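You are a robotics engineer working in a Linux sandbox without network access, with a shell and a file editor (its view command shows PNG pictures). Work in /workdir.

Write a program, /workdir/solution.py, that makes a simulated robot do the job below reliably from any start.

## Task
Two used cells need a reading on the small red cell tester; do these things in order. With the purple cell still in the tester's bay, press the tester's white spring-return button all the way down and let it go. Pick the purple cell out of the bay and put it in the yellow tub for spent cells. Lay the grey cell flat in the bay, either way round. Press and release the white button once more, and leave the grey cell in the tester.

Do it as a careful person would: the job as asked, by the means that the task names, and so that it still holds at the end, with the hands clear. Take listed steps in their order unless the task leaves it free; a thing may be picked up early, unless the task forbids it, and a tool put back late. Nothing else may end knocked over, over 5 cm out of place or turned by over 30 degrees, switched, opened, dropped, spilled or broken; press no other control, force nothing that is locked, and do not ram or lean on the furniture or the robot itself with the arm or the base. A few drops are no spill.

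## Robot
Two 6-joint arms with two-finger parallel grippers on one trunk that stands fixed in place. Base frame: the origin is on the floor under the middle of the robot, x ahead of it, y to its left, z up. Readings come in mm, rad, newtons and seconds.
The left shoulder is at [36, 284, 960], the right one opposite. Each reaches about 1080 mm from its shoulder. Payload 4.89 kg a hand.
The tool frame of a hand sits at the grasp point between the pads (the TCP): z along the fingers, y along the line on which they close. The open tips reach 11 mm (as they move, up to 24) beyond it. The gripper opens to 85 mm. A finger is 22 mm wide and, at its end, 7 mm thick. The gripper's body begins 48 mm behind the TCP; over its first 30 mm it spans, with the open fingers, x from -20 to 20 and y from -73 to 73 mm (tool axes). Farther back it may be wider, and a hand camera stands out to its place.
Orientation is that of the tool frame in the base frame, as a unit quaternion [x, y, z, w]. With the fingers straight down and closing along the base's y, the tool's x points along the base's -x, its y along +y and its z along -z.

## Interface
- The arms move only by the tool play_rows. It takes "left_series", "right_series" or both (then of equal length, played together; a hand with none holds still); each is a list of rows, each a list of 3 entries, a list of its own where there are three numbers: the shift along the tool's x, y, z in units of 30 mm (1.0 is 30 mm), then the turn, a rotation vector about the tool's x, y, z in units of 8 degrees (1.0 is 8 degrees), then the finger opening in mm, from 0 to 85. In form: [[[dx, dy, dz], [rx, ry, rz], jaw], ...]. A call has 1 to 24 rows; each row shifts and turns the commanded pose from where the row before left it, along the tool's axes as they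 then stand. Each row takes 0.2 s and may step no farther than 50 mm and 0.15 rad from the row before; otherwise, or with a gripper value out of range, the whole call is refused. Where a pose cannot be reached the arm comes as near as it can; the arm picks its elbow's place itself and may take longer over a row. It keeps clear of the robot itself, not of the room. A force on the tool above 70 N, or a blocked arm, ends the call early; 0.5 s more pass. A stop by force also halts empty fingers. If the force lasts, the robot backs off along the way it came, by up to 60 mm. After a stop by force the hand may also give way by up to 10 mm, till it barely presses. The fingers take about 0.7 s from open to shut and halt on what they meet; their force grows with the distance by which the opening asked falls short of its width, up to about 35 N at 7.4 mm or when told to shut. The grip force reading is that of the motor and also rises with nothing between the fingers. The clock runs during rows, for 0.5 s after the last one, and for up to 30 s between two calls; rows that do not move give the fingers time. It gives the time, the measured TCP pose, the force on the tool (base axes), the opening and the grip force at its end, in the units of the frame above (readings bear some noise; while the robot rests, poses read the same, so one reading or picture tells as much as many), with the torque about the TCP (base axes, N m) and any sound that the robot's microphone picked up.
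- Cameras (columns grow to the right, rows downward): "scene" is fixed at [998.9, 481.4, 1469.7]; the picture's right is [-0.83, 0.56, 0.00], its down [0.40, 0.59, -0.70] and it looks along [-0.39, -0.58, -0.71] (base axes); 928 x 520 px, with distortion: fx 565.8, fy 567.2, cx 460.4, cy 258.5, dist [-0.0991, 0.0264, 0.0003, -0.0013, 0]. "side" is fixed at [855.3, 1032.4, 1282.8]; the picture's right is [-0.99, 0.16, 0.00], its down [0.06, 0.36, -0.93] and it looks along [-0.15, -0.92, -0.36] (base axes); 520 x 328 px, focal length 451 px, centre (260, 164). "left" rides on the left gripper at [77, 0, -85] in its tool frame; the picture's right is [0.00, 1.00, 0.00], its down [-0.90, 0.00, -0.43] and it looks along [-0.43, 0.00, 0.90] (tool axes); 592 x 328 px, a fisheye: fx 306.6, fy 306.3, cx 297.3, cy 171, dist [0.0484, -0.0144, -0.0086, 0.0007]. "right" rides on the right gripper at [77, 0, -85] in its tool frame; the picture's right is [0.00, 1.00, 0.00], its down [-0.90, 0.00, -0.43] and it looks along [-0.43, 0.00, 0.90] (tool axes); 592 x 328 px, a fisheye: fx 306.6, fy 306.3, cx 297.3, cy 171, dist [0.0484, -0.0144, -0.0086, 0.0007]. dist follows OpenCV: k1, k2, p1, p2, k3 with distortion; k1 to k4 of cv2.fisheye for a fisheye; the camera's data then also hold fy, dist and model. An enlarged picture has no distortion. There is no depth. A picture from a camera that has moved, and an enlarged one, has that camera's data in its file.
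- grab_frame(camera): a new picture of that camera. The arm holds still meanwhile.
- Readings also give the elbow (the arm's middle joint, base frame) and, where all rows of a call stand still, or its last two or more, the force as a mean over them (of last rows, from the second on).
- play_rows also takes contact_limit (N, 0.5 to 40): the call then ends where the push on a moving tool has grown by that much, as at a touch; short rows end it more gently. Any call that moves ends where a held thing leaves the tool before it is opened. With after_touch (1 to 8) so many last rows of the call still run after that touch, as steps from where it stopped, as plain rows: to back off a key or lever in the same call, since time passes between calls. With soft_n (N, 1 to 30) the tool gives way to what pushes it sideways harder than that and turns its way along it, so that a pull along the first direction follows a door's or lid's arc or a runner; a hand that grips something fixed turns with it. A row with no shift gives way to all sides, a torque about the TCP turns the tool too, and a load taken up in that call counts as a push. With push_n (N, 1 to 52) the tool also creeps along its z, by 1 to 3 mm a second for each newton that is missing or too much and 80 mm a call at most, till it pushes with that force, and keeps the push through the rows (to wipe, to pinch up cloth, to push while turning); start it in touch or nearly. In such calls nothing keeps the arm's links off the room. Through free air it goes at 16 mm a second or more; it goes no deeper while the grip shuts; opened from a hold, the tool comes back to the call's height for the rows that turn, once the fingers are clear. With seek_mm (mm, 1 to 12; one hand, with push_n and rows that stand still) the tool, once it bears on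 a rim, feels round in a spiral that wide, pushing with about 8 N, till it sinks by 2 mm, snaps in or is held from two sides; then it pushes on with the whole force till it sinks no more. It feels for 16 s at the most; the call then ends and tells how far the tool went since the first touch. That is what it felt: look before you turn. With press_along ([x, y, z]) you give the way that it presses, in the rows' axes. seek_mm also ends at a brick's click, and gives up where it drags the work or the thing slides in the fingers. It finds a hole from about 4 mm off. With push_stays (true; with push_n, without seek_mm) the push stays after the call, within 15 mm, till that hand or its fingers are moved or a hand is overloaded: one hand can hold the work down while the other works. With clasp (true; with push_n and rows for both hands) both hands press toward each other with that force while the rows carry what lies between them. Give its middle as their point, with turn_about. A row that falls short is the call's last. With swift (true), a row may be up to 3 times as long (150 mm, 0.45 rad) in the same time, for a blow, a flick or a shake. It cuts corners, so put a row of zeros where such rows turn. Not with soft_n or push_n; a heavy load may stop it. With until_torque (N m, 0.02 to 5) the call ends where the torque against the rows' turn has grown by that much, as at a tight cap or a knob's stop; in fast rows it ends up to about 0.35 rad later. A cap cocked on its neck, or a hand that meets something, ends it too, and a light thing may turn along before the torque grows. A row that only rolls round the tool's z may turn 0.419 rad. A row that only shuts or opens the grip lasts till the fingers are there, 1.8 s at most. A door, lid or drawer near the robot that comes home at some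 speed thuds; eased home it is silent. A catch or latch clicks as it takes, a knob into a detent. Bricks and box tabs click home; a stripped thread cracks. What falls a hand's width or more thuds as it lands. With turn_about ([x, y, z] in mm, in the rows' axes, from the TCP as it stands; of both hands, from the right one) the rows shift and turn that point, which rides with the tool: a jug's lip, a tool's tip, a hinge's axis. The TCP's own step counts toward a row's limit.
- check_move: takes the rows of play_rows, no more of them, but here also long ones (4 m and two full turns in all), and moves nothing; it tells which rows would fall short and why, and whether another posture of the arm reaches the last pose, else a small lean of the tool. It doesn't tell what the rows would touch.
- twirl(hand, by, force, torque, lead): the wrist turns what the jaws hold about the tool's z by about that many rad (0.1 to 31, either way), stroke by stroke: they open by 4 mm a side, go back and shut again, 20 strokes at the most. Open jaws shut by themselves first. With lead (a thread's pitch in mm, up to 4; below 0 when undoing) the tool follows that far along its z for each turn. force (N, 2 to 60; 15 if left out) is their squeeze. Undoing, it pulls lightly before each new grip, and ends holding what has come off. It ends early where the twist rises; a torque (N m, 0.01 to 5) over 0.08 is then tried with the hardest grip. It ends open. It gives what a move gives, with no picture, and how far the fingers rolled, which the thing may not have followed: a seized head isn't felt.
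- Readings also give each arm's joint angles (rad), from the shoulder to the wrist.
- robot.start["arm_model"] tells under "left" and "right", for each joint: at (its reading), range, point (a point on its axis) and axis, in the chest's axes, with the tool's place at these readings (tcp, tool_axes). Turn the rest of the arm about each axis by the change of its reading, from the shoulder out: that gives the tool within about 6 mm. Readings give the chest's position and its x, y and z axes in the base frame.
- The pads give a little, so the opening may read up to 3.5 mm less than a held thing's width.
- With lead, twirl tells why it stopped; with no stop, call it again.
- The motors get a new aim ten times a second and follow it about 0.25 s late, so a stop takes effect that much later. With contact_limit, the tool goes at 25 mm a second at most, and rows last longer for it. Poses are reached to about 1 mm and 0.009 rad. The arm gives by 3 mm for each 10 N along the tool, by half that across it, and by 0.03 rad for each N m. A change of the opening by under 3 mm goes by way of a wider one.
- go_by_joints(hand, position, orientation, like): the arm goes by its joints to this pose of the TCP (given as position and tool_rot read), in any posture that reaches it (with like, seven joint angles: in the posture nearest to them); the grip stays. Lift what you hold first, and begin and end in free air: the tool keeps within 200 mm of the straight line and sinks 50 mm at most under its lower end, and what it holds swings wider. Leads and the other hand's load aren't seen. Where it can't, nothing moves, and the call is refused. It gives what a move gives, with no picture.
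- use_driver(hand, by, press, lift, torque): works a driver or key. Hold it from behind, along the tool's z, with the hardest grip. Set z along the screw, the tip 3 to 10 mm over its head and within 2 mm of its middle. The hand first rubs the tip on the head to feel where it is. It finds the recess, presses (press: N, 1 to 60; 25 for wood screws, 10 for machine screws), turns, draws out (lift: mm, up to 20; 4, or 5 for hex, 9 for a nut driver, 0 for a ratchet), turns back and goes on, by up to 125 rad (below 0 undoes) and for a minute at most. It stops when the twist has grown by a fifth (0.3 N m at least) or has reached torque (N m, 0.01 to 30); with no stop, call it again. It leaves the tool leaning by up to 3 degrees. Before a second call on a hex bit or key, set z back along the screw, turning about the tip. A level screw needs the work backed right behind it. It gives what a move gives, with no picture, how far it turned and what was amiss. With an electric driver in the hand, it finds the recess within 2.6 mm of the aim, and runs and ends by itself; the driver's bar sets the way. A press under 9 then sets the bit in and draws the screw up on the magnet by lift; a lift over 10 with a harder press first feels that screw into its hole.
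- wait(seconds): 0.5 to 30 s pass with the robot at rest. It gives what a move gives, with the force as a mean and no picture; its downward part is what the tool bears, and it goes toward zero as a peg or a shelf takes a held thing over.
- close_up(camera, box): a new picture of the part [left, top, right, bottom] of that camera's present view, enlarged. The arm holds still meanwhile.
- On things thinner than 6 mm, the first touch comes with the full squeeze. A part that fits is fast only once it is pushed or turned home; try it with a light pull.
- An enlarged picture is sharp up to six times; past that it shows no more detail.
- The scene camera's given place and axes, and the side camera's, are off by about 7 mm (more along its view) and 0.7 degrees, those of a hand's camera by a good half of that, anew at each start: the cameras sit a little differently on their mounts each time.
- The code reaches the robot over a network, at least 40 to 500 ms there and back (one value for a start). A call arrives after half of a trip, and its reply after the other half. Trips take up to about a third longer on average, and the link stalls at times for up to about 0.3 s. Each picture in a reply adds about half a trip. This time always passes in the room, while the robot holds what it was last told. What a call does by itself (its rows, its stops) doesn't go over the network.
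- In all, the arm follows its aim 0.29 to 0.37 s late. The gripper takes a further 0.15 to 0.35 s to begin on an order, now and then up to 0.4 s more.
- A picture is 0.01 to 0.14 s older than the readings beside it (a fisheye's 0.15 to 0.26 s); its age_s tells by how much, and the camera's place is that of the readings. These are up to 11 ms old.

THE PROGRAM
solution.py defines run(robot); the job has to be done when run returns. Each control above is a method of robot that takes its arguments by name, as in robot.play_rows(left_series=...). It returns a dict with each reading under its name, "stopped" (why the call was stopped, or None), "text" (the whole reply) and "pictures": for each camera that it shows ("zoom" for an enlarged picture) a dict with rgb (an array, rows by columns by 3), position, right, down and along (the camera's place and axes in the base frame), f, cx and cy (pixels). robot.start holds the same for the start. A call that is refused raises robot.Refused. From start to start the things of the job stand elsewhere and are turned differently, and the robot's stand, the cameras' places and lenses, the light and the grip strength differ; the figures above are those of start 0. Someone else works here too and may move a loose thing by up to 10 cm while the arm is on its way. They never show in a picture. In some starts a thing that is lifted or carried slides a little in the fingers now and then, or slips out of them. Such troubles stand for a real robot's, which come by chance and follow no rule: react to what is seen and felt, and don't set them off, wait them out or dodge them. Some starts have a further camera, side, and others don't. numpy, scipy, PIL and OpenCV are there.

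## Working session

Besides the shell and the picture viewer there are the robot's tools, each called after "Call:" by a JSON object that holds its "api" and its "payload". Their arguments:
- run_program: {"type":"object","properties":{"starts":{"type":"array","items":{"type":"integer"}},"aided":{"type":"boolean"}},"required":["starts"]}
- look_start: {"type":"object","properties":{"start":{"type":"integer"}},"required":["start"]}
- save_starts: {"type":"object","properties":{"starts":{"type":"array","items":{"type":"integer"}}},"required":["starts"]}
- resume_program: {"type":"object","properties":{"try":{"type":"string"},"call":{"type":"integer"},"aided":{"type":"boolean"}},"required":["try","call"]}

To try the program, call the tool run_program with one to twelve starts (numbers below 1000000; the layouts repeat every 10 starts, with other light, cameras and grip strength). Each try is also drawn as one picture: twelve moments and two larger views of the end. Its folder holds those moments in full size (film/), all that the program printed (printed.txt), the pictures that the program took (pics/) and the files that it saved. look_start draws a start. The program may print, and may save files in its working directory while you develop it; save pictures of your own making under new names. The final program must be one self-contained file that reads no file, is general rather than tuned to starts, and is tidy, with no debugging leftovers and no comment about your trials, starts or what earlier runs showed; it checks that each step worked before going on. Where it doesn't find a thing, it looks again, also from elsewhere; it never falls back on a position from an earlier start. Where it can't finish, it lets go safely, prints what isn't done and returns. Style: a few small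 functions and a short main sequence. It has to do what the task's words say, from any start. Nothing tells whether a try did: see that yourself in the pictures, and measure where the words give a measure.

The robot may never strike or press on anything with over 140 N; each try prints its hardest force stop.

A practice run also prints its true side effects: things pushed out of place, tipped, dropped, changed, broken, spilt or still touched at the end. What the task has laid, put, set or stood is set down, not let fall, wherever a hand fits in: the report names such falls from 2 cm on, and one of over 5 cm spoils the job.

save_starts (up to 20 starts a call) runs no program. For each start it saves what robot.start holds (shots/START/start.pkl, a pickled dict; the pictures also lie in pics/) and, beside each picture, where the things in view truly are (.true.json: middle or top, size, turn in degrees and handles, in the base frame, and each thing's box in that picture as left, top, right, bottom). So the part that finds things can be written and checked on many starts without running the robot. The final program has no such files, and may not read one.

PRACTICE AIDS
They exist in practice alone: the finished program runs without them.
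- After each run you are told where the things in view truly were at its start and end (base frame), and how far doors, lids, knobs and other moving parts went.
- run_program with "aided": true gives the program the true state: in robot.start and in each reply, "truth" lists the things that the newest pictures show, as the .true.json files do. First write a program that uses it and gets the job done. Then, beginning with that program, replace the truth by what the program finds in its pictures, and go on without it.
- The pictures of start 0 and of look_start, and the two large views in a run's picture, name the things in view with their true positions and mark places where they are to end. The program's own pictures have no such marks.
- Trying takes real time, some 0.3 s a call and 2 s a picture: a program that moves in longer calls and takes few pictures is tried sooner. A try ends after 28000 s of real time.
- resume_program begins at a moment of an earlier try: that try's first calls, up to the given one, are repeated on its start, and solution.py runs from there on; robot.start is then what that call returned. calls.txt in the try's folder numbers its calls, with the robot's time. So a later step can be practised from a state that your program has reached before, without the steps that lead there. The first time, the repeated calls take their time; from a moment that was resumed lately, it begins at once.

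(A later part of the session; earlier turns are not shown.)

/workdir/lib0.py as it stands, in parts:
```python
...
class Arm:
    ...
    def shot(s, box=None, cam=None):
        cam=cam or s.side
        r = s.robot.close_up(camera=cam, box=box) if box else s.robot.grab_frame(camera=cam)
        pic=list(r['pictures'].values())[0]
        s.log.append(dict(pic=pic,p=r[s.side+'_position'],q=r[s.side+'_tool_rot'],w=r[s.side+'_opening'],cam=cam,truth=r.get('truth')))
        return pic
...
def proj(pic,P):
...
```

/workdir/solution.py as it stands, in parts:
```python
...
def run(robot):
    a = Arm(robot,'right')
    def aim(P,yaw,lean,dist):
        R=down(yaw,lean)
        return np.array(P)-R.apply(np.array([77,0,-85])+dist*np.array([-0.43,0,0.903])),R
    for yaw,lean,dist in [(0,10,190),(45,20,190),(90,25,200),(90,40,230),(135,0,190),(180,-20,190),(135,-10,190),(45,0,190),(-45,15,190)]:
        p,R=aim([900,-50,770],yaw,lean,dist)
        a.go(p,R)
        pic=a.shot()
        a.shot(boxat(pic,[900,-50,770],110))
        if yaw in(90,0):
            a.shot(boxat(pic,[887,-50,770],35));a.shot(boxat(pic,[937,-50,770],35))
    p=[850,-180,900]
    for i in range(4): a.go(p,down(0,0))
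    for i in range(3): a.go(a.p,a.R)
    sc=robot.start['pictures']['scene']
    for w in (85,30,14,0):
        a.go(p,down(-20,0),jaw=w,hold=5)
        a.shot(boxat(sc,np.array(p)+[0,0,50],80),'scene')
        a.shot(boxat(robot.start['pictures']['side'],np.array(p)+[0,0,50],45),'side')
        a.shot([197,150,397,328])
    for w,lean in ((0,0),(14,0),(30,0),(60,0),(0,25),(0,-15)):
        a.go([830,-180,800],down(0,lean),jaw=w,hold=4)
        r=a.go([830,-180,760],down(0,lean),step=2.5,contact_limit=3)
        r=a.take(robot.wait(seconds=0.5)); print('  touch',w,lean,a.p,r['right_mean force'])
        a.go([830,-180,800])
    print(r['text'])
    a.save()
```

```bash
cd /workdir; sed -i "s/p=r\[s.side+'_position'\],q=r\[s.side+'_tool_rot'\],w=r\[s.side+'_opening'\]/p=s.r[s.side+'_position'],q=s.r[s.side+'_tool_rot'],w=s.r[s.side+'_opening']/" lib0.py solution.py; sed -i 's/        a.go(p,R)$/        a.go(p,R); a.take(robot.wait(seconds=0.5)); print("  settled",a.p)/' solution.py; grep -n "settled\|s.log.append" solution.py
```

```text
42:        s.log.append(dict(pic=pic,p=s.r[s.side+'_position'],q=s.r[s.side+'_tool_rot'],w=s.r[s.side+'_opening'],cam=cam,truth=r.get('truth')))
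67:        a.go(p,R); a.take(robot.wait(seconds=0.5)); print("  settled",a.p)
```

Call:
{"api": "run_program", "payload": {"starts": [0], "aided": true}}

```text
start 0: the program ran to its end; ended at 105 s after 89 calls; force stops 0; side effects: none; picture: runs/004_start0/film.png
truly, at the start (base frame, mm): cell tester test button middle [863.0, -67.0, 773.0], slid to -0.0 (shut 0.0, open 2.0); used purple alkaline cell middle [912.0, -50.0, 776.0], turned -90.0 degrees; spent cell tub top [784.0, 186.0, 752.0], turned 108.0 degrees; used grey alkaline cell middle [832.0, -333.0, 757.0], turned 126.0 degrees; cell tester bay top [912.0, -50.0, 762.0], turned -90.0 degrees; spent cell tub middle [784.0, 186.0, 775.0], turned 108.0 degrees; spent alkaline cell middle [793.0, 189.0, 759.0], turned 108.0 degrees; spent alkaline cell middle [808.0, 194.0, 759.0], turned 108.0 degrees
truly, at the end (base frame, mm): cell tester test button middle [863.0, -67.0, 773.0], slid to -0.0 (shut 0.0, open 2.0); used purple alkaline cell middle [912.0, -50.0, 776.0], turned -90.0 degrees; spent cell tub top [784.0, 186.0, 752.0], turned 108.0 degrees; used grey alkaline cell middle [832.0, -333.0, 757.0], turned 126.0 degrees; cell tester bay top [912.0, -50.0, 762.0], turned -90.0 degrees; contact leaf middle [887.0, -50.0, 770.0], slid to -0.0 (shut 0.0, open 3.0); cell tester middle [900.0, -50.0, 763.0], turned -90.0 degrees; tray of used cells middle [1090.0, -185.0, 761.0], turned -90.0 degrees; rechargeable cell middle [1099.0, -185.0, 759.0], turned -90.0 degrees; speed knob middle [1045.0, -6.0, 782.0], turned to 0.0 degrees (shut 0.0, open 270.0); wooden target block middle [1090.0, -300.0, 795.0], turned -90.0 degrees; rechargeable cell middle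 [1117.0, -185.0, 759.0], turned -90.0 degrees; fan rig middle [1070.0, 40.0, 783.0], turned -90.0 degrees; fan rig shaft middle [1088.0, 26.0, 821.0], turned to 0.0 degrees (shut 0.0, open 360.0); fan rig switch middle [1049.0, 80.0, 779.0], slid to 0.0 (shut 0.0, open 8.0); top pedestal drawer middle [1003.0, -90.0, 503.0], slid to 0.0 (shut 0.0, open 455.0)
truly, parts that move: cell tester test button slides from 0 (shut) to 2 (open) mm: -0 at the start, -0 to -0 on the way, -0 at the end; speed knob turns from 0 (shut) to 270 (open) degrees: 0 at the start, 0 to 0 on the way, 0 at the end; fan rig shaft turns from 0 (shut) to 360 (open) degrees: 0 at the start, 0 to 0 on the way, 0 at the end; fan rig switch slides from 0 (shut) to 8 (open) mm: 0 at the start, 0 to 0 on the way, 0 at the end; contact leaf slides from 0 (shut) to 3 (open) mm: -0 at the start, -0 to -0 on the way, -0 at the end; dimmer knob turns from 0 (shut) to 270 (open) degrees: 0 at the start, 0 to 0 on the way, 0 at the end; parts scale tare button slides from 0 (shut) to 2 (open) mm: -0 at the start, -0 to -0 on the way, -0 at the end; top pedestal drawer slides from 0 (shut) to 455 (open) mm: 0 at the start, 0 to 0 on the way, 0 at the end
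ool got"}
  touch 60 0 [ 830.1 -179.9  769. ] [0.13, -0.32, 0.09]
go [ 830 -180  800] -> [ 828.5 -180.7  800.5] rot err [0. 0. 0.] None [-0.8, -0.4, 1.0] None 60.0 elb 1.089 89.0 {}
go [ 830 -180  800] -> [ 831.7 -178.9  799.8] rot err [ 0.36  0.18 -0.04] None [-0.3, -0.5, 0.2] [0.03, -0.04, 0.26] 0.0 elb 1.464 91.5 {}
go [ 830 -180  760] -> [ 830.2 -180.2  776.2] rot err [ 0.36  0.18 -0.04] stopped in row 12 (right hand): the force on the tool changed by as much as was asked; the commanded pose now lies on the row's line, as far along as the tool got [0.0, 0.0, -0.1] None 0.0 elb 1.471 94.5 {'stopped in row 12 (right hand)': "the force on the tool changed by as much as was asked; the commanded pose now lies on the row's line, as far along as the tool got"}
  touch 0 25 [ 830.2 -180.2  776.2] [0.16, 0.08, 0.53]
go [ 830 -180  800] -> [ 828.9 -178.9  800.3] rot err [-0.34 -0.22 -0.07] None [0.5, -0.6, -0.8] None 0.0 elb 1.473 96.7 {}
go [ 830 -180  800] -> [ 829.6 -180.2  799.8] rot err [-0.24 -0.06 -0.08] None [0.1, 0.1, -0.3] [-0.37, -0.13, 0.39] 0.0 elb 0.712 99.5 {}
go [ 830 -180  760] -> [ 830.6 -181.7  775.9] rot err [-0.24 -0.06 -0.08] stopped in row 12 (right hand): the force on the tool changed by as much as was asked; the commanded pose now lies on the row's line, as far along as the tool got [-0.3, -0.3, 0.8] None 0.0 elb 0.726 102.6 {'stopped in row 12 (right hand)': "the force on the tool changed by as much as was asked; the commanded pose now lies on the row's line, as far along as the tool got"}
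  touch 0 -15 [ 830.6 -181.7  775.9] [0.0, -0.04, 0.36]
go [ 830 -180  800] -> [ 829.8 -179.1  800.8] rot err [0. 0. 0.] None [-0.1, 0.1, -0.3] None 0.0 elb 0.709 104.8 {}
clock: 103.7
left_position: [523.0, 201.2, 1051.1]
left_tool_rot: [0.0, 1.0, 0.0, 0.0]
left_contact_force: [-0.8, -0.4, 0.1]
left_mean force: [-0.01, -0.05, 0.12]
left_wrist_torque: [-0.02, -0.02, 0.0]
left_opening: 85.1
left_gripper_force: 0.1
left_joint angles: [0.176, 0.031, 0.0, 1.775, 1.806, 1.571, 0.176]
left_elbow: [72.0, 412.9, 1387.9]
right_position: [830.6, -181.7, 775.9]
right_tool_rot: [-0.001, 0.991, 0.002, -0.131]
right_contact_force: [0.0, 0.0, 0.8]
right_mean force: [0.0, -0.04, 0.36]
right_wrist_torque: [-0.04, 0.01, 0.01]
right_opening: 0.0
right_gripper_force: 28.3
right_joint angles: [0.122, 1.124, 0.0, 0.728, 1.59, 1.536, 0.115]
right_elbow: [438.6, -366.2, 1141.9]
chest position: [0.1, 0.1, 960.1]
chest axes: [[1.0, 0.0, 0.0], [0.0, 1.0, 0.0], [0.0, 0.0, 1.0]]
```

```bash
cd /workdir; cut -c1-170 runs/004_start0/printed.txt | head -62; ls runs/004_start0 ; python3 -c "
import pickle,cv2,numpy as np
L=pickle.load(open('runs/004_start0/right_log.pkl','rb'))
for i,l in enumerate(L): print(i,l['cam'],l['pic']['rgb'].shape,l['pic']['f'])
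"
```

```text
go [880.3 -50.  854.4] -> [879.8 -50.2 857.1] rot err [ 0.32 -0.36  0.26] None [0.5, -0.3, 0.9] None 85.4 elb 0.73 3.0 {}
  settled [879.8 -50.3 857.1]
go [875.9 -74.1 849.7] -> [877.3 -73.4 847.4] rot err [-0.22  0.37 -0.03] None [-0.3, 0.7, 0.2] None 85.4 elb 1.045 7.4 {}
  settled [877.2 -73.4 847.5]
go [900.  -98.6 852.8] -> [899.3 -98.9 852.3] rot err [-0.   -0.32 -0.07] None [0.2, -0.2, -0.3] None 85.4 elb 0.714 11.2 {}
  settled [899.3 -99.  852.4]
go [ 900.  -145.6  849.9] -> [ 900.2 -146.1  850.2] rot err [0.16 0.51 0.01] None [0.0, -0.3, 0.4] None 85.4 elb 0.876 14.8 {}
  settled [ 900.1 -146.   849.9]
go [903.3 -53.3 856.6] -> [901.1 -59.1 854.9] rot err [-2.82 -0.82  2.44] None [0.0, 0.1, 0.1] None 85.4 elb 0.112 19.3 {'right hand out of reach, approached as far as th
  settled [901.1 -59.2 856.3]
go [874.8 -50.  853. ] -> [874.7 -50.1 852.7] rot err [ 0.34 -0.08  0.06] None [0.2, 0.2, 0.1] None 85.4 elb 0.979 23.3 {}
  settled [874.8 -50.3 852.7]
go [892.6 -42.6 856.1] -> [892.3 -42.8 856.2] rot err [-0.34 -0.03  0.34] None [0.7, -0.8, -0.3] None 85.4 elb 0.412 27.1 {}
  settled [892.3 -42.8 856.4]
go [896.7 -53.3 856.6] -> [897.4 -53.4 856.3] rot err [ 0.04 -0.11 -0.28] None [-0.8, -0.3, -0.2] None 85.4 elb 0.08 32.2 {}
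  settled [897.4 -53.4 856.1]
go [880.9 -30.9 852.4] -> [881.4 -31.4 852.6] rot err [0.09 0.27 0.2 ] None [0.5, -0.1, 0.6] None 85.4 elb 0.541 37.3 {}
  settled [881.4 -31.3 852.6]
go [ 850 -180  900] -> [ 850.4 -179.7  901.2] rot err [-0.46  0.    0.  ] None [0.5, -0.1, 0.3] None 85.4 elb 0.89 41.2 {}
go [ 850 -180  900] -> [ 850.4 -179.9  898.8] rot err [ 0.11 -0.34  0.11] None [-0.1, 0.2, 0.6] None 85.4 elb 0.88 42.2 {}
go [ 850 -180  900] -> [ 849.6 -180.4  900. ] rot err [0.34 0.11 0.11] None [0.3, -0.2, -0.1] None 85.4 elb 0.892 43.3 {}
go [ 850 -180  900] -> [ 850.3 -179.9  899.8] rot err [-0.23  0.   -0.34] None [0.4, -0.6, -0.6] None 85.4 elb 0.89 44.3 {}
go [ 850.3 -179.9  899.8] -> [ 850.2 -179.9  900. ] rot err [0.11 0.   0.  ] None [0.5, -0.3, -0.2] [0.13, -0.39, -0.09] 85.4 elb 0.89 45.4 {}
go [ 850.2 -179.9  900. ] -> [ 850.2 -179.9  900. ] rot err [0. 0. 0.] None [-0.3, -0.2, 0.1] [0.03, 0.08, -0.06] 85.4 elb 0.89 46.4 {}
go [ 850.2 -179.9  900. ] -> [ 850.2 -179.9  900. ] rot err [0. 0. 0.] None [-0.2, 0.5, -0.2] [-0.27, 0.02, -0.3] 85.4 elb 0.89 47.4 {}
go [ 850 -180  900] -> [ 849.6 -179.6  899.9] rot err [-0.11  0.02  0.15] None [0.0, 0.1, -0.3] [-0.02, 0.01, -0.07] 85.4 elb 0.894 49.9 {}
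go [ 850 -180  900] -> [ 849.6 -179.6  899.9] rot err [-0.11  0.02  0.15] None [-0.9, -0.5, 0.0] [-0.02, -0.06, -0.04] 30.2 elb 0.894 52.6 {}
go [ 850 -180  900] -> [ 850.2 -180.6  900.3] rot err [ 0.23 -0.04 -0.08] None [0.0, -0.2, -1.4] [0.01, 0.02, -0.02] 13.8 elb 0.887 55.4 {}
go [ 850 -180  900] -> [ 850.  -180.3  899.2] rot err [ 0.23 -0.04 -0.08] None [-0.7, 0.0, 0.2] [-0.07, 0.05, -0.13] 0.3 elb 0.888 58.2 {}
go [ 830 -180  800] -> [ 830.8 -178.9  800.9] rot err [-0.23  0.   -0.11] None [0.4, -0.9, -0.5] [0.47, -0.06, -0.3] 0.3 elb 1.079 61.1 {}
go [ 830 -180  760] -> [ 830.  -180.3  774.1] rot err [-0.23  0.   -0.11] stopped in row 13 (right hand): the force on the tool changed by as much as was asked; the comma
  touch 0 0 [ 830.  -180.3  774.1] [0.16, -0.04, 0.32]
go [ 830 -180  800] -> [ 830.7 -179.2  799.3] rot err [0. 0. 0.] None [-0.1, -0.7, 1.7] None 0.3 elb 1.082 66.7 {}
go [ 830 -180  800] -> [ 829.4 -180.4  800.2] rot err [0.   0.46 0.46] None [-0.3, 0.4, 0.1] [-0.17, -0.09, 0.02] 14.0 elb 1.094 68.5 {}
go [ 830 -180  760] -> [ 829.7 -180.6  774.3] rot err [ 0.23 -0.34 -0.11] stopped in row 13 (right hand): the force on the tool changed by as much as was asked; the comma
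  touch 14 0 [ 829.7 -180.6  774.4] [0.26, -0.28, 0.37]
go [ 830 -180  800] -> [ 829.  -179.8  800.3] rot err [0. 0. 0.] None [-0.3, -0.2, -0.4] None 14.0 elb 1.079 74.0 {}
go [ 830 -180  800] -> [ 831.  -180.   800.4] rot err [-0.23 -0.11 -0.11] None [-0.7, -0.2, 0.4] [0.0, 0.07, 0.01] 29.8 elb 1.077 75.8 {}
go [ 830 -180  760] -> [ 829.1 -179.7  773.5] rot err [ 0.    0.23 -0.11] stopped in row 13 (right hand): the force on the tool changed by as much as was asked; the comma
  touch 30 0 [ 829.1 -179.7  773.6] [0.2, 0.17, 0.27]
go [ 830 -180  800] -> [ 830.3 -180.7  800.1] rot err [0. 0. 0.] None [0.6, 0.3, 0.3] None 29.8 elb 1.089 81.3 {}
go [ 830 -180  800] -> [ 830.9 -179.9  800.3] rot err [-0.23 -0.11  0.46] None [0.2, 0.7, 0.3] [-0.12, 0.07, 0.13] 60.0 elb 1.077 83.2 {}
go [ 830 -180  760] -> [ 830.1 -179.9  769. ] rot err [-0.11 -0.11 -0.11] stopped in row 15 (right hand): the force on the tool changed by as much as was asked; the comma
  touch 60 0 [ 830.1 -179.9  769. ] [0.13, -0.32, 0.09]
go [ 830 -180  800] -> [ 828.5 -180.7  800.5] rot err [0. 0. 0.] None [-0.8, -0.4, 1.0] None 60.0 elb 1.089 89.0 {}
go [ 830 -180  800] -> [ 831.7 -178.9  799.8] rot err [ 0.36  0.18 -0.04] None [-0.3, -0.5, 0.2] [0.03, -0.04, 0.26] 0.0 elb 1.464 91.5 {}
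go [ 830 -180  760] -> [ 830.2 -180.2  776.2] rot err [ 0.36  0.18 -0.04] stopped in row 12 (right hand): the force on the tool changed by as much as was asked; the comma
  touch 0 25 [ 830.2 -180.2  776.2] [0.16, 0.08, 0.53]
go [ 830 -180  800] -> [ 828.9 -178.9  800.3] rot err [-0.34 -0.22 -0.07] None [0.5, -0.6, -0.8] None 0.0 elb 1.473 96.7 {}
go [ 830 -180  800] -> [ 829.6 -180.2  799.8] rot err [-0.24 -0.06 -0.08] None [0.1, 0.1, -0.3] [-0.37, -0.13, 0.39] 0.0 elb 0.712 99.5 {}
go [ 830 -180  760] -> [ 830.6 -181.7  775.9] rot err [-0.24 -0.06 -0.08] stopped in row 12 (right hand): the force on the tool changed by as much as was asked; the comma
  touch 0 -15 [ 830.6 -181.7  775.9] [0.0, -0.04, 0.36]
go [ 830 -180  800] -> [ 829.8 -179.1  800.8] rot err [0. 0. 0.] None [-0.1, 0.1, -0.3] None 0.0 elb 0.709 104.8 {}
clock: 103.7
left_position: [523.0, 201.2, 1051.1]
left_tool_rot: [0.0, 1.0, 0.0, 0.0]
left_contact_force: [-0.8, -0.4, 0.1]
left_mean force: [-0.01, -0.05, 0.12]
left_wrist_torque: [-0.02, -0.02, 0.0]
left_opening: 85.1
left_gripper_force: 0.1
left_joint angles: [0.176, 0.031, 0.0, 1.775, 1.806, 1.571, 0.176]
calls.txt
film
film.png
pics
printed.txt
right_log.pkl
solution.py
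0 right (328, 592, 3) 306.6
1 right (592, 592, 3) 762.4
2 right (592, 592, 3) 2208.4
3 right (592, 592, 3) 2208.4
4 right (328, 592, 3) 306.6
5 right (592, 592, 3) 762.4
6 right (328, 592, 3) 306.6
7 right (592, 592, 3) 760.7
8 right (592, 592, 3) 2208.4
9 right (592, 592, 3) 2208.4
10 right (328, 592, 3) 306.6
11 right (592, 592, 3) 762.4
12 right (592, 592, 3) 2208.4
13 right (592, 592, 3) 2208.4
14 right (328, 592, 3) 306.6
15 right (592, 592, 3) 758.5
16 right (328, 592, 3) 306.6
17 right (592, 592, 3) 761.5
18 right (328, 592, 3) 306.6
19 right (592, 592, 3) 760.7
20 right (328, 592, 3) 306.6
21 right (592, 592, 3) 762.4
22 right (328, 592, 3) 306.6
23 right (592, 592, 3) 762.0
24 scene (518, 928, 3) 1795.8
25 side (328, 520, 3) 1642.1
26 right (592, 592, 3) 808.5
27 scene (518, 928, 3) 1795.8
28 side (328, 520, 3) 1642.1
29 right (592, 592, 3) 808.5
30 scene (518, 928, 3) 1795.8
31 side (328, 520, 3) 1642.1
32 right (592, 592, 3) 808.5
33 scene (518, 928, 3) 1795.8
34 side (328, 520, 3) 1642.1
35 right (592, 592, 3) 808.5
```

```bash
cd /workdir; python3 -c "
import pickle,cv2,numpy as np
L=pickle.load(open('runs/004_start0/right_log.pkl','rb'))
im=lambda i:L[i]['pic']['rgb'][...,::-1]
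g=lambda x:(255*(x/255.)**0.7).astype(np.uint8)
cv2.imwrite('pics/a.png',g(np.vstack([np.hstack([im(11),im(12),im(13)]),np.hstack([im(17),im(8),im(9)])])))
cv2.imwrite('pics/b.png',g(np.vstack([np.hstack([im(i)[:,250:680] for i in (24,27,30,33)]),np.hstack([im(i)[:,45:475] for i in (25,28,31,34)])])))
"
```

```text
(no output)
```

View /workdir/pics/a.png

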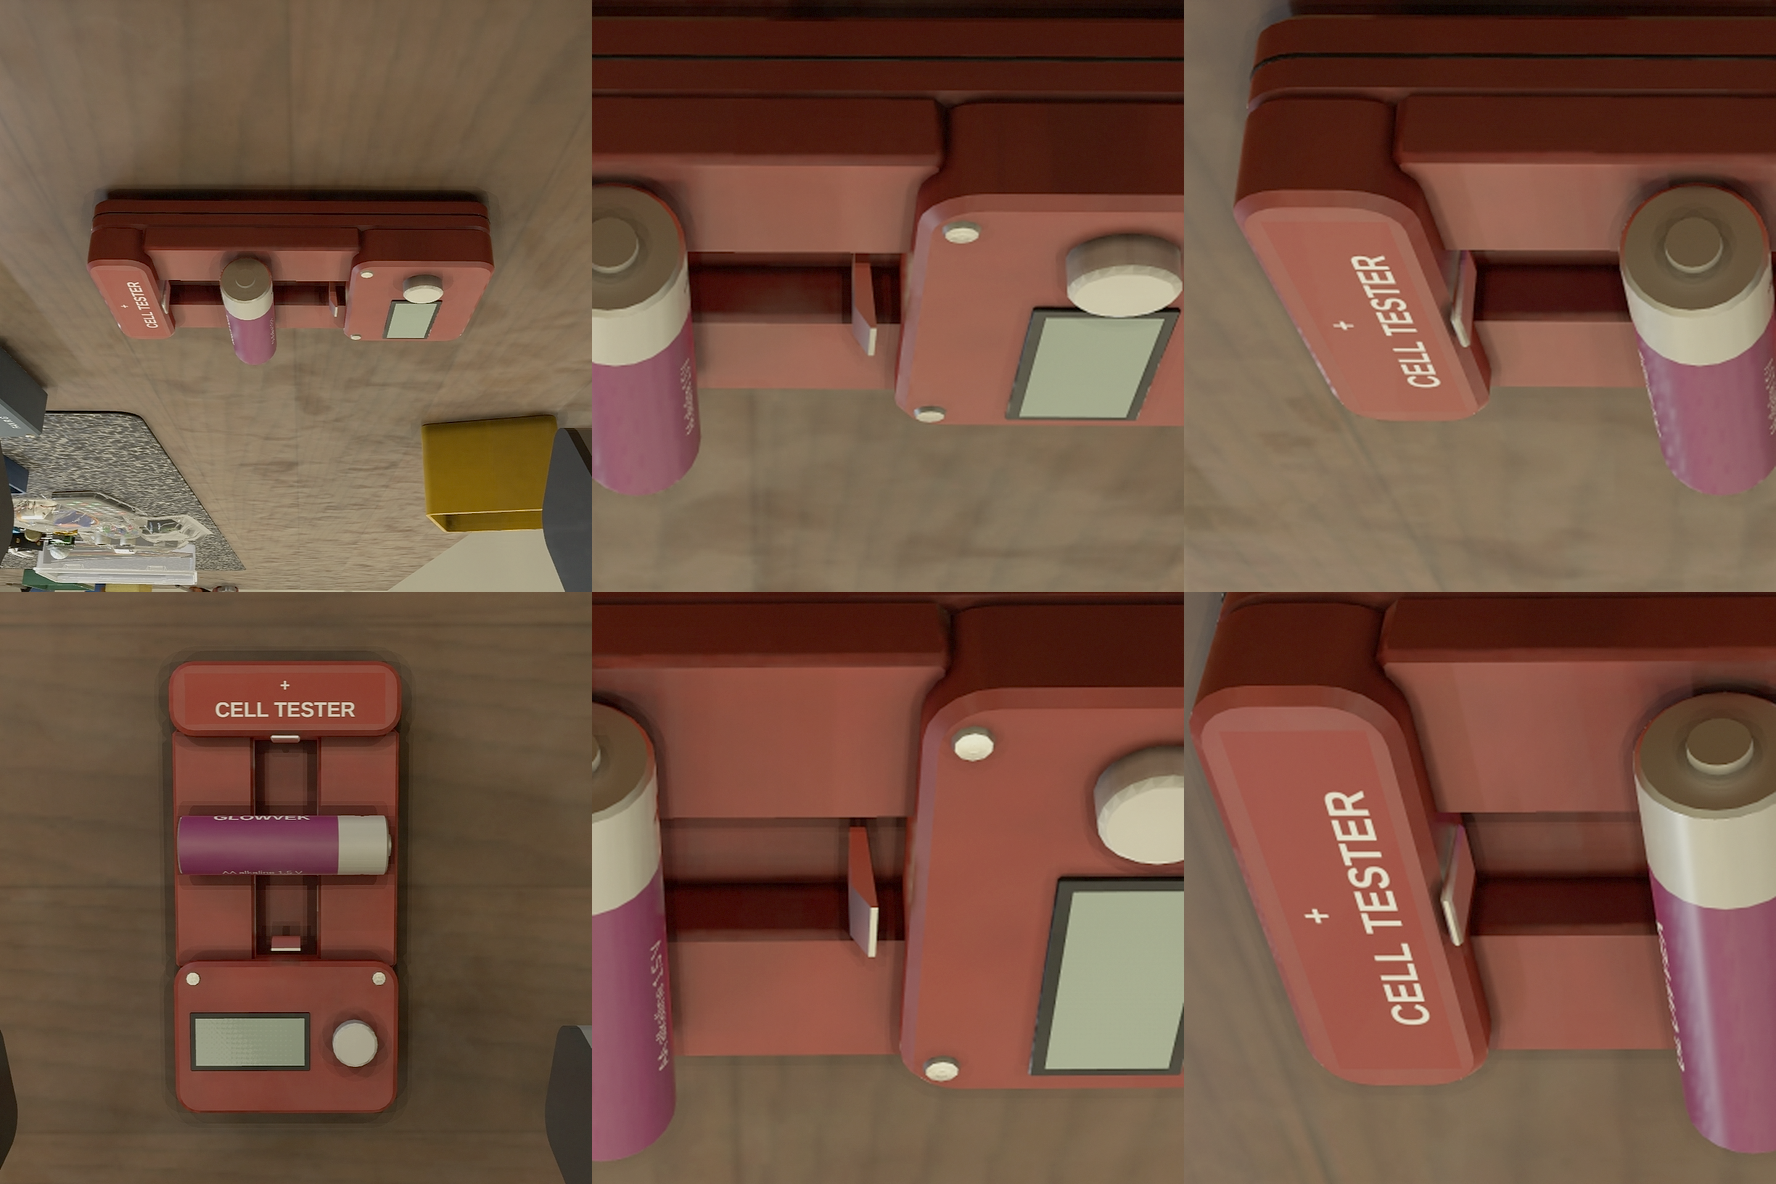

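View /workdir/pics/b.png

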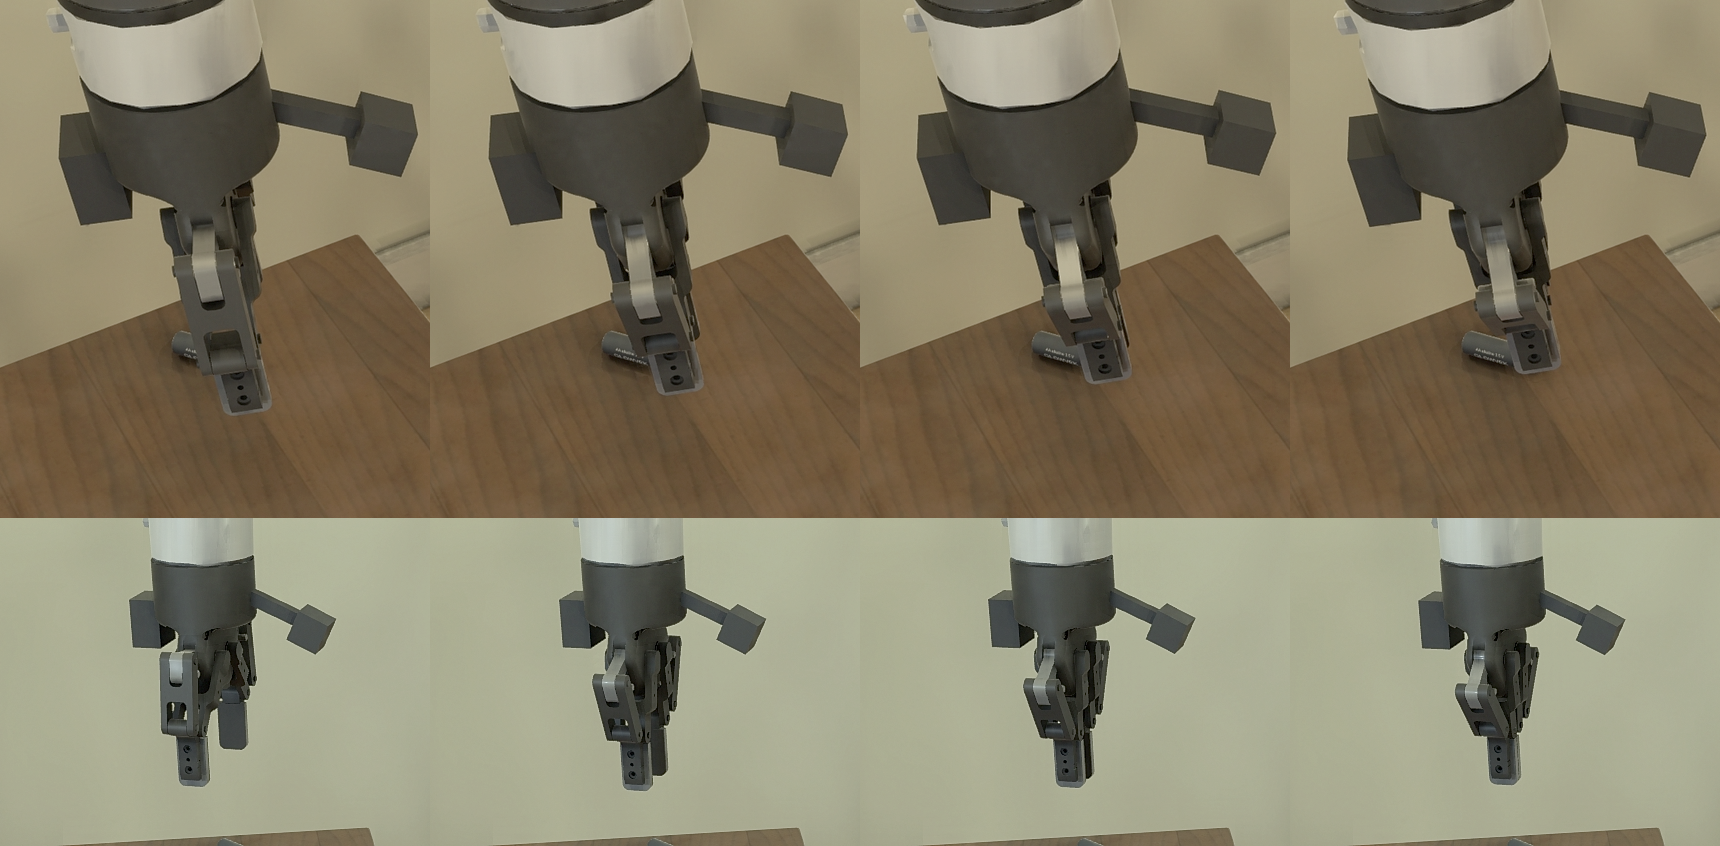

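```bash
cd /workdir; cat > m1.py <<'E'
import pickle,cv2,numpy as np
from lib0 import *
from scipy.optimize import least_squares
L=pickle.load(open('runs/004_start0/right_log.pkl','rb'))
def ortho(pic,c,z,half,res):
    xs=np.arange(-half[0],half[0],res)+c[0]; ys=np.arange(-half[1],half[1],res)+c[1]
    X,Y=np.meshgrid(xs,ys[::-1]); P=np.dstack([X,Y,np.full_like(X,z)])
    u=proj(pic,P).astype(np.float32)
    return cv2.remap(pic['rgb'],u[0],u[1],cv2.INTER_CUBIC)
if __name__=='__main__':
    ims=[ortho(L[i]['pic'],(900,-50),775,(70,40),0.25) for i in (1,5,7,11,15,17,19,21,23)]
    cv2.imwrite('pics/a.png',np.vstack([np.hstack(ims[k:k+3]) for k in (0,3,6)])[...,::-1])
    for l in L[:24]:
        R=Rot.from_quat(l['q']);p=l['pic']
        print(R.inv().apply(p['position']-l['p']).round(2),R.inv().apply(p['along']).round(4),R.inv().apply(p['right']).round(4))
E
python3 m1.py
```

```text
[ 77.94   0.25 -84.33] [-4.315e-01  2.000e-04  9.022e-01] [ 2.e-04  1.e+00 -2.e-04]
[ 77.94   0.25 -84.33] [-4.315e-01  2.000e-04  9.022e-01] [ 2.e-04  1.e+00 -2.e-04]
[ 77.94   0.25 -84.33] [-4.315e-01  2.000e-04  9.022e-01] [ 2.e-04  1.e+00 -2.e-04]
[ 77.96   0.25 -84.23] [-4.314e-01  2.000e-04  9.022e-01] [ 2.e-04  1.e+00 -2.e-04]
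[ 77.29   0.81 -84.67] [-4.304e-01 -7.000e-04  9.027e-01] [-1.1e-03  1.0e+00  2.0e-04]
[ 77.29   0.81 -84.67] [-4.304e-01 -7.000e-04  9.027e-01] [-1.1e-03  1.0e+00  2.0e-04]
[ 76.7    0.65 -84.56] [-4.293e-01  2.000e-04  9.031e-01] [-4.e-04  1.e+00 -5.e-04]
[ 76.7    0.65 -84.56] [-4.293e-01  2.000e-04  9.031e-01] [-4.e-04  1.e+00 -5.e-04]
[ 76.7    0.65 -84.56] [-4.293e-01  3.000e-04  9.031e-01] [-4.e-04  1.e+00 -6.e-04]
[ 76.7    0.65 -84.56] [-4.293e-01  3.000e-04  9.031e-01] [-4.e-04  1.e+00 -5.e-04]
[ 76.94   0.71 -84.2 ] [-0.4319 -0.0018  0.9019] [-5.0e-04  1.0e+00  1.7e-03]
[ 76.88   0.71 -84.28] [-0.4319 -0.0018  0.9019] [-4.0e-04  1.0e+00  1.8e-03]
[ 76.88   0.71 -84.28] [-0.4319 -0.0018  0.9019] [-4.0e-04  1.0e+00  1.8e-03]
[ 76.88   0.71 -84.28] [-0.4319 -0.0018  0.9019] [-4.0e-04  1.0e+00  1.8e-03]
[ 76.19   0.31 -84.08] [-4.303e-01  2.000e-04  9.027e-01] [-3.000e-04  9.999e-01 -2.000e-04]
[ 76.2    0.31 -83.98] [-4.303e-01  2.000e-04  9.027e-01] [-3.000e-04  9.999e-01 -3.000e-04]
[ 75.96   0.   -84.88] [-4.303e-01 -3.000e-04  9.027e-01] [-4.e-04  1.e+00  1.e-04]
[ 75.96  -0.1  -84.88] [-4.303e-01 -2.000e-04  9.027e-01] [-4.e-04  1.e+00  0.e+00]
[ 76.18   0.85 -84.4 ] [-4.306e-01 -5.000e-04  9.026e-01] [-1.e-04  1.e+00  6.e-04]
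[ 76.19   0.85 -84.49] [-4.306e-01 -5.000e-04  9.026e-01] [-1.e-04  1.e+00  6.e-04]
[ 77.51   0.59 -84.36] [-4.304e-01 -7.000e-04  9.026e-01] [3.000e-04 9.999e-01 1.100e-03]
[ 77.51   0.59 -84.36] [-4.304e-01 -7.000e-04  9.026e-01] [3.e-04 1.e+00 1.e-03]
[ 77.4   -0.78 -84.74] [-0.4297  0.0015  0.903 ] [ 0.001   1.     -0.0012]
[ 77.4   -0.78 -84.74] [-0.4297  0.0015  0.903 ] [ 0.001   1.     -0.0012]
```

View /workdir/pics/a.png

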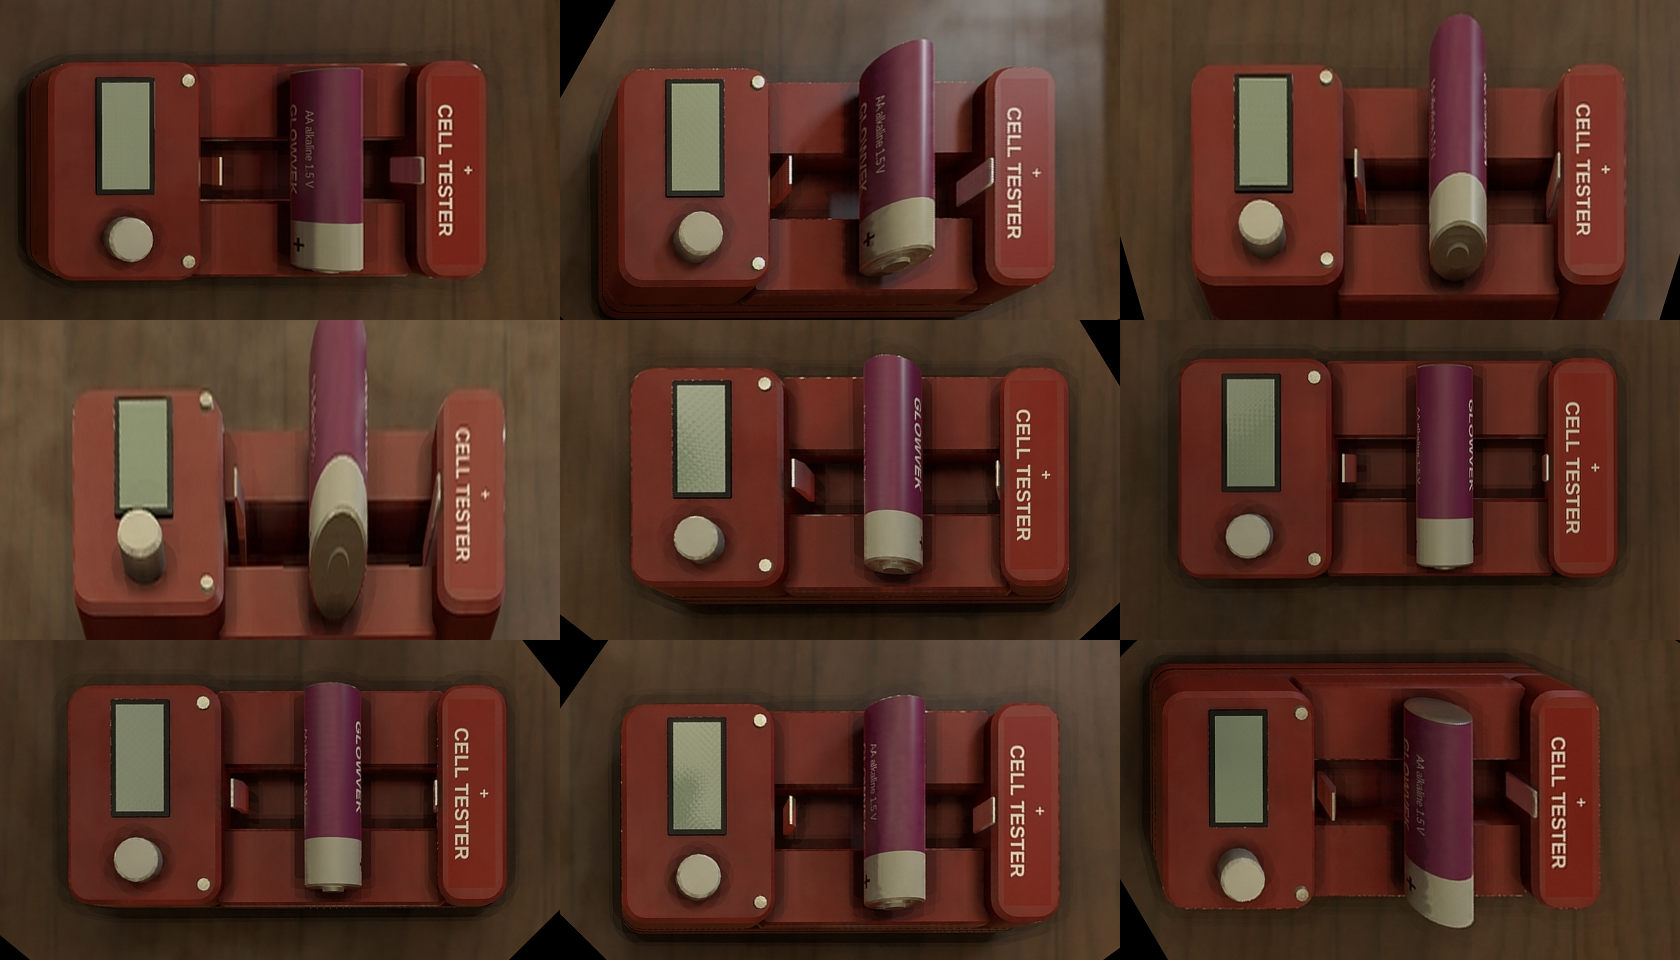

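```bash
cd /workdir; cat > m2.py <<'E'
import pickle,cv2,numpy as np
from lib0 import *
from m1 import ortho,L
from scipy.optimize import least_squares
res=0.1
def feats(pic):
    im=ortho(pic,(900,-50),775,(70,40),res).astype(np.float32)
    g=im[...,1]/(im[...,0]+1)
    G=im[...,1]
    def xy(u,v): return np.array([830+u*res,-50+40-res-v*res,775])
    ref=np.percentile(G,97)
    m=((g>0.75)&(G>0.5*ref)).astype(np.uint8)
    n,lab,st,ce=cv2.connectedComponentsWithStats(m)
    P=np.array([xy(*c) for c in ce]);A=st[:,4]*res*res
    def near(x,y,a0,a1):
        c=[i for i in range(1,n) if a0<A[i]<a1];i=min(c,key=lambda i:np.hypot(P[i,0]-x,P[i,1]-y));return P[i]
    lcd=near(863,-43,200,600)
    o=lcd[:2]-[863,-42]
    s1=near(879+o[0],-27+o[1],3,15);s2=near(879+o[0],-73+o[1],3,15);plus=near(949+o[0],-50+o[1],0.3,3)
    return [lcd,s1,s2,plus]
idx=[1,5,7,15,17,19,21,23]
F=[feats(L[i]['pic']) for i in idx]
U=np.array([[proj(L[i]['pic'],p) for p in f] for i,f in zip(idx,F)])
C0=np.array([[0,1,0],[-0.9028,0,-0.4301],[-0.4301,0,0.9028]]).T
def campose(l,src):
    p=l['pic'];C=np.array([p['right'],p['down'],p['along']]).T
    if src=='cam': return p['position'],C
    R=Rot.from_quat(l['q']).as_matrix()
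    return np.array(l['p'])+R@[77,0,-84.5],(R@C0 if src=='tool' else C)
def fixed(l,x,src='cam'):
    t,C=campose(l,src);t=t+C@x[:3];C=C@Rot.from_rotvec(x[3:6]).as_matrix()
    return dict(l['pic'],position=t,right=C[:,0],down=C[:,1],along=C[:,2])
for src in('tool','mix','cam'):
    def r(x):
        P=x[6:].reshape(-1,3)
        return np.concatenate([(proj(fixed(L[i],x,src),P).T-u).ravel() for i,u in zip(idx,U)])
    s=least_squares(r,np.r_[np.zeros(6),np.mean(F,0).ravel()],x_scale=np.r_[[1]*3,[.005]*3,[1]*12])
    print(src,s.x[:3].round(2),np.degrees(s.x[3:6]).round(2),'\n',s.x[6:].reshape(-1,3).round(2),'rms px',np.sqrt(np.mean(s.fun**2)))
    print(s.fun.reshape(len(idx),-1).round(1))
X=s.x
E
python3 m2.py
```

```text
tool [ 3.42  0.83 -8.81] [ 0.15 -0.08 -0.09] 
 [[861.34 -40.88 774.04]
 [877.97 -26.21 773.82]
 [878.16 -74.17 773.76]
 [952.18 -49.93 773.41]] rms px 0.2840446906774696
[[ 0.3  0.2  0.2  0.2  0.2  0.1  0.1  0.3]
 [ 0.1  0.2  0.2 -0.   0.4 -0.3  0.1 -0.1]
 [ 0.4 -0.   0.4 -0.   0.5  0.3 -0.1 -0.3]
 [-0.2 -0.6 -0.2 -0.6 -0.4 -0.5  0.3 -0.1]
 [-0.3  0.  -0.4  0.  -0.4 -0.2 -0.3  0. ]
 [ 0.3  0.3  0.1  0.3  0.1  0.1  0.1  0.4]
 [-0.4 -0.3 -0.4 -0.2 -0.4 -0.2 -0.4  0. ]
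 [-0.1  0.1 -0.1  0.2 -0.1  0.5  0.1  0.2]]
mix [  4.2    0.81 -19.55] [ 0.2  -0.25  0.03] 
 [[859.38 -40.18 773.76]
 [876.99 -24.73 773.51]
 [877.04 -75.4  773.49]
 [955.31 -50.   773.06]] rms px 0.3586813415444901
[[ 0.4 -0.3  0.3 -0.3  0.2 -0.5  0.3 -0.3]
 [-0.  -0.2  0.3 -0.4  0.3 -0.5  0.6 -0.3]
 [ 0.4  0.2  0.2  0.4  0.2  0.2 -1.   0. ]
 [-0.1 -0.7 -0.1 -0.7 -0.3 -0.6  0.4 -0.2]
 [-0.2 -0.1 -0.2 -0.2 -0.3 -0.2 -0.1  0.1]
 [ 0.2  0.2  0.   0.2  0.   0.2  0.1  0.3]
 [-0.2  0.3 -0.2  0.3 -0.2  0.3  0.   0.1]
 [-0.2  0.4 -0.3  0.6 -0.4  0.9 -0.2  0.6]]
cam [2.72 0.47 2.59] [ 0.14  0.06 -0.23] 
 [[862.7  -41.48 773.54]
 [878.34 -27.59 773.32]
 [878.66 -72.82 773.27]
 [948.41 -49.75 772.93]] rms px 0.4071984471702386
[[-0.5  0.7 -0.6  0.7 -0.6  0.5 -0.7  0.3]
 [ 0.2 -0.6  0.3 -0.7  0.2 -1.  -0.  -0.5]
 [ 0.3  0.   0.4 -0.1  0.5  0.5  0.7 -0.2]
 [ 0.2 -0.1  0.1 -0.   0.2 -0.3  0.1 -0. ]
 [ 0.2 -0.3  0.1 -0.2 -0.1 -0.7  0.  -0.2]
 [-0.4  0.1 -0.5  0.1 -0.6 -0.1 -0.8  0.1]
 [ 0.6  0.3  0.5  0.4  0.6  0.4  0.3  0.5]
 [-0.  -0.2 -0.  -0.  -0.3  0.2 -0.3  0.1]]
```

```bash
cd /workdir; cat > m3.py <<'E'
from m2 import *
M=np.array([[863,-41],[879,-27],[879,-73],[950,-50.]])
src='tool'
def r(x):
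    P=np.c_[M+x[10:12],x[6:10]]
    return np.concatenate([(proj(fixed(L[i],x,src),P).T-u).ravel() for i,u in zip(idx,U)])
s=least_squares(r,np.r_[np.zeros(6),[774]*4,0,0],x_scale=np.r_[[1]*3,[.005]*3,[1]*6])
print(s.x.round(3),np.sqrt(np.mean(s.fun**2)))
X=s.x
pickle.dump(X,open('X.pkl','wb'))
# side orthos in plane y=const
def side(pic,c,y,half,res):
    xs=np.arange(-half[0],half[0],res)+c[0]; zs=np.arange(-half[1],half[1],res)+c[1]
    A,B=np.meshgrid(xs,zs[::-1]); P=np.dstack([A,np.full_like(A,y),B])
    u=proj(pic,P).astype(np.float32)
    return cv2.remap(pic['rgb'],u[0],u[1],cv2.INTER_CUBIC)
def grid(im,c,half,res):
    im=(255*(im/255.)**0.7).astype(np.uint8)
    for k in range(int(c[0]-half[0]),int(c[0]+half[0])):
        u=int(round((k-c[0]+half[0])/res))
        cv2.line(im,(u,0),(u,12 if k%5 else 25),(255,255,0))
        if k%5==0: cv2.putText(im,str(k),(u-12,38),0,0.4,(255,255,0))
        for j in range(int(c[1]-half[1]),int(c[1]+half[1])):
            v=int(round((c[1]+half[1]-res-j)/res)); im[min(v,len(im)-1),u]=(0,255,255)
    for k in range(int(c[1]-half[1]),int(c[1]+half[1])):
        v=int(round((c[1]+half[1]-res-k)/res))
        cv2.line(im,(0,v),(12 if k%5 else 25,v),(255,255,0))
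        if k%5==0: cv2.putText(im,str(k),(28,v+4),0,0.4,(255,255,0))
    return im
rows=[]
for c,ii in (((887,770),(8,12)),((937,770),(9,13))):
    rows.append(np.hstack([grid(side(fixed(L[i],X,src),c,y,(11,11),0.05),c,(11,11),.05) for i in ii for y in(-53.5,-46.5)]))
cv2.imwrite('pics/a.png',np.vstack(rows)[...,::-1])
rows=[]
for c in ((887,-50),(937,-50)):
    rows.append(np.hstack([grid(ortho(fixed(L[i],X,src),c,775.5,(11,11),0.05),c,(11,11),.05) for i in (17,1,7,19)]))
cv2.imwrite('pics/b.png',np.vstack(rows)[...,::-1])
E
python3 m3.py | tail -2
```

```text
  2.00000e-03  7.73854e+02  7.73646e+02  7.73592e+02  7.73244e+02
 -1.20000e-02 -1.56000e-01] 0.32197205515342575
```

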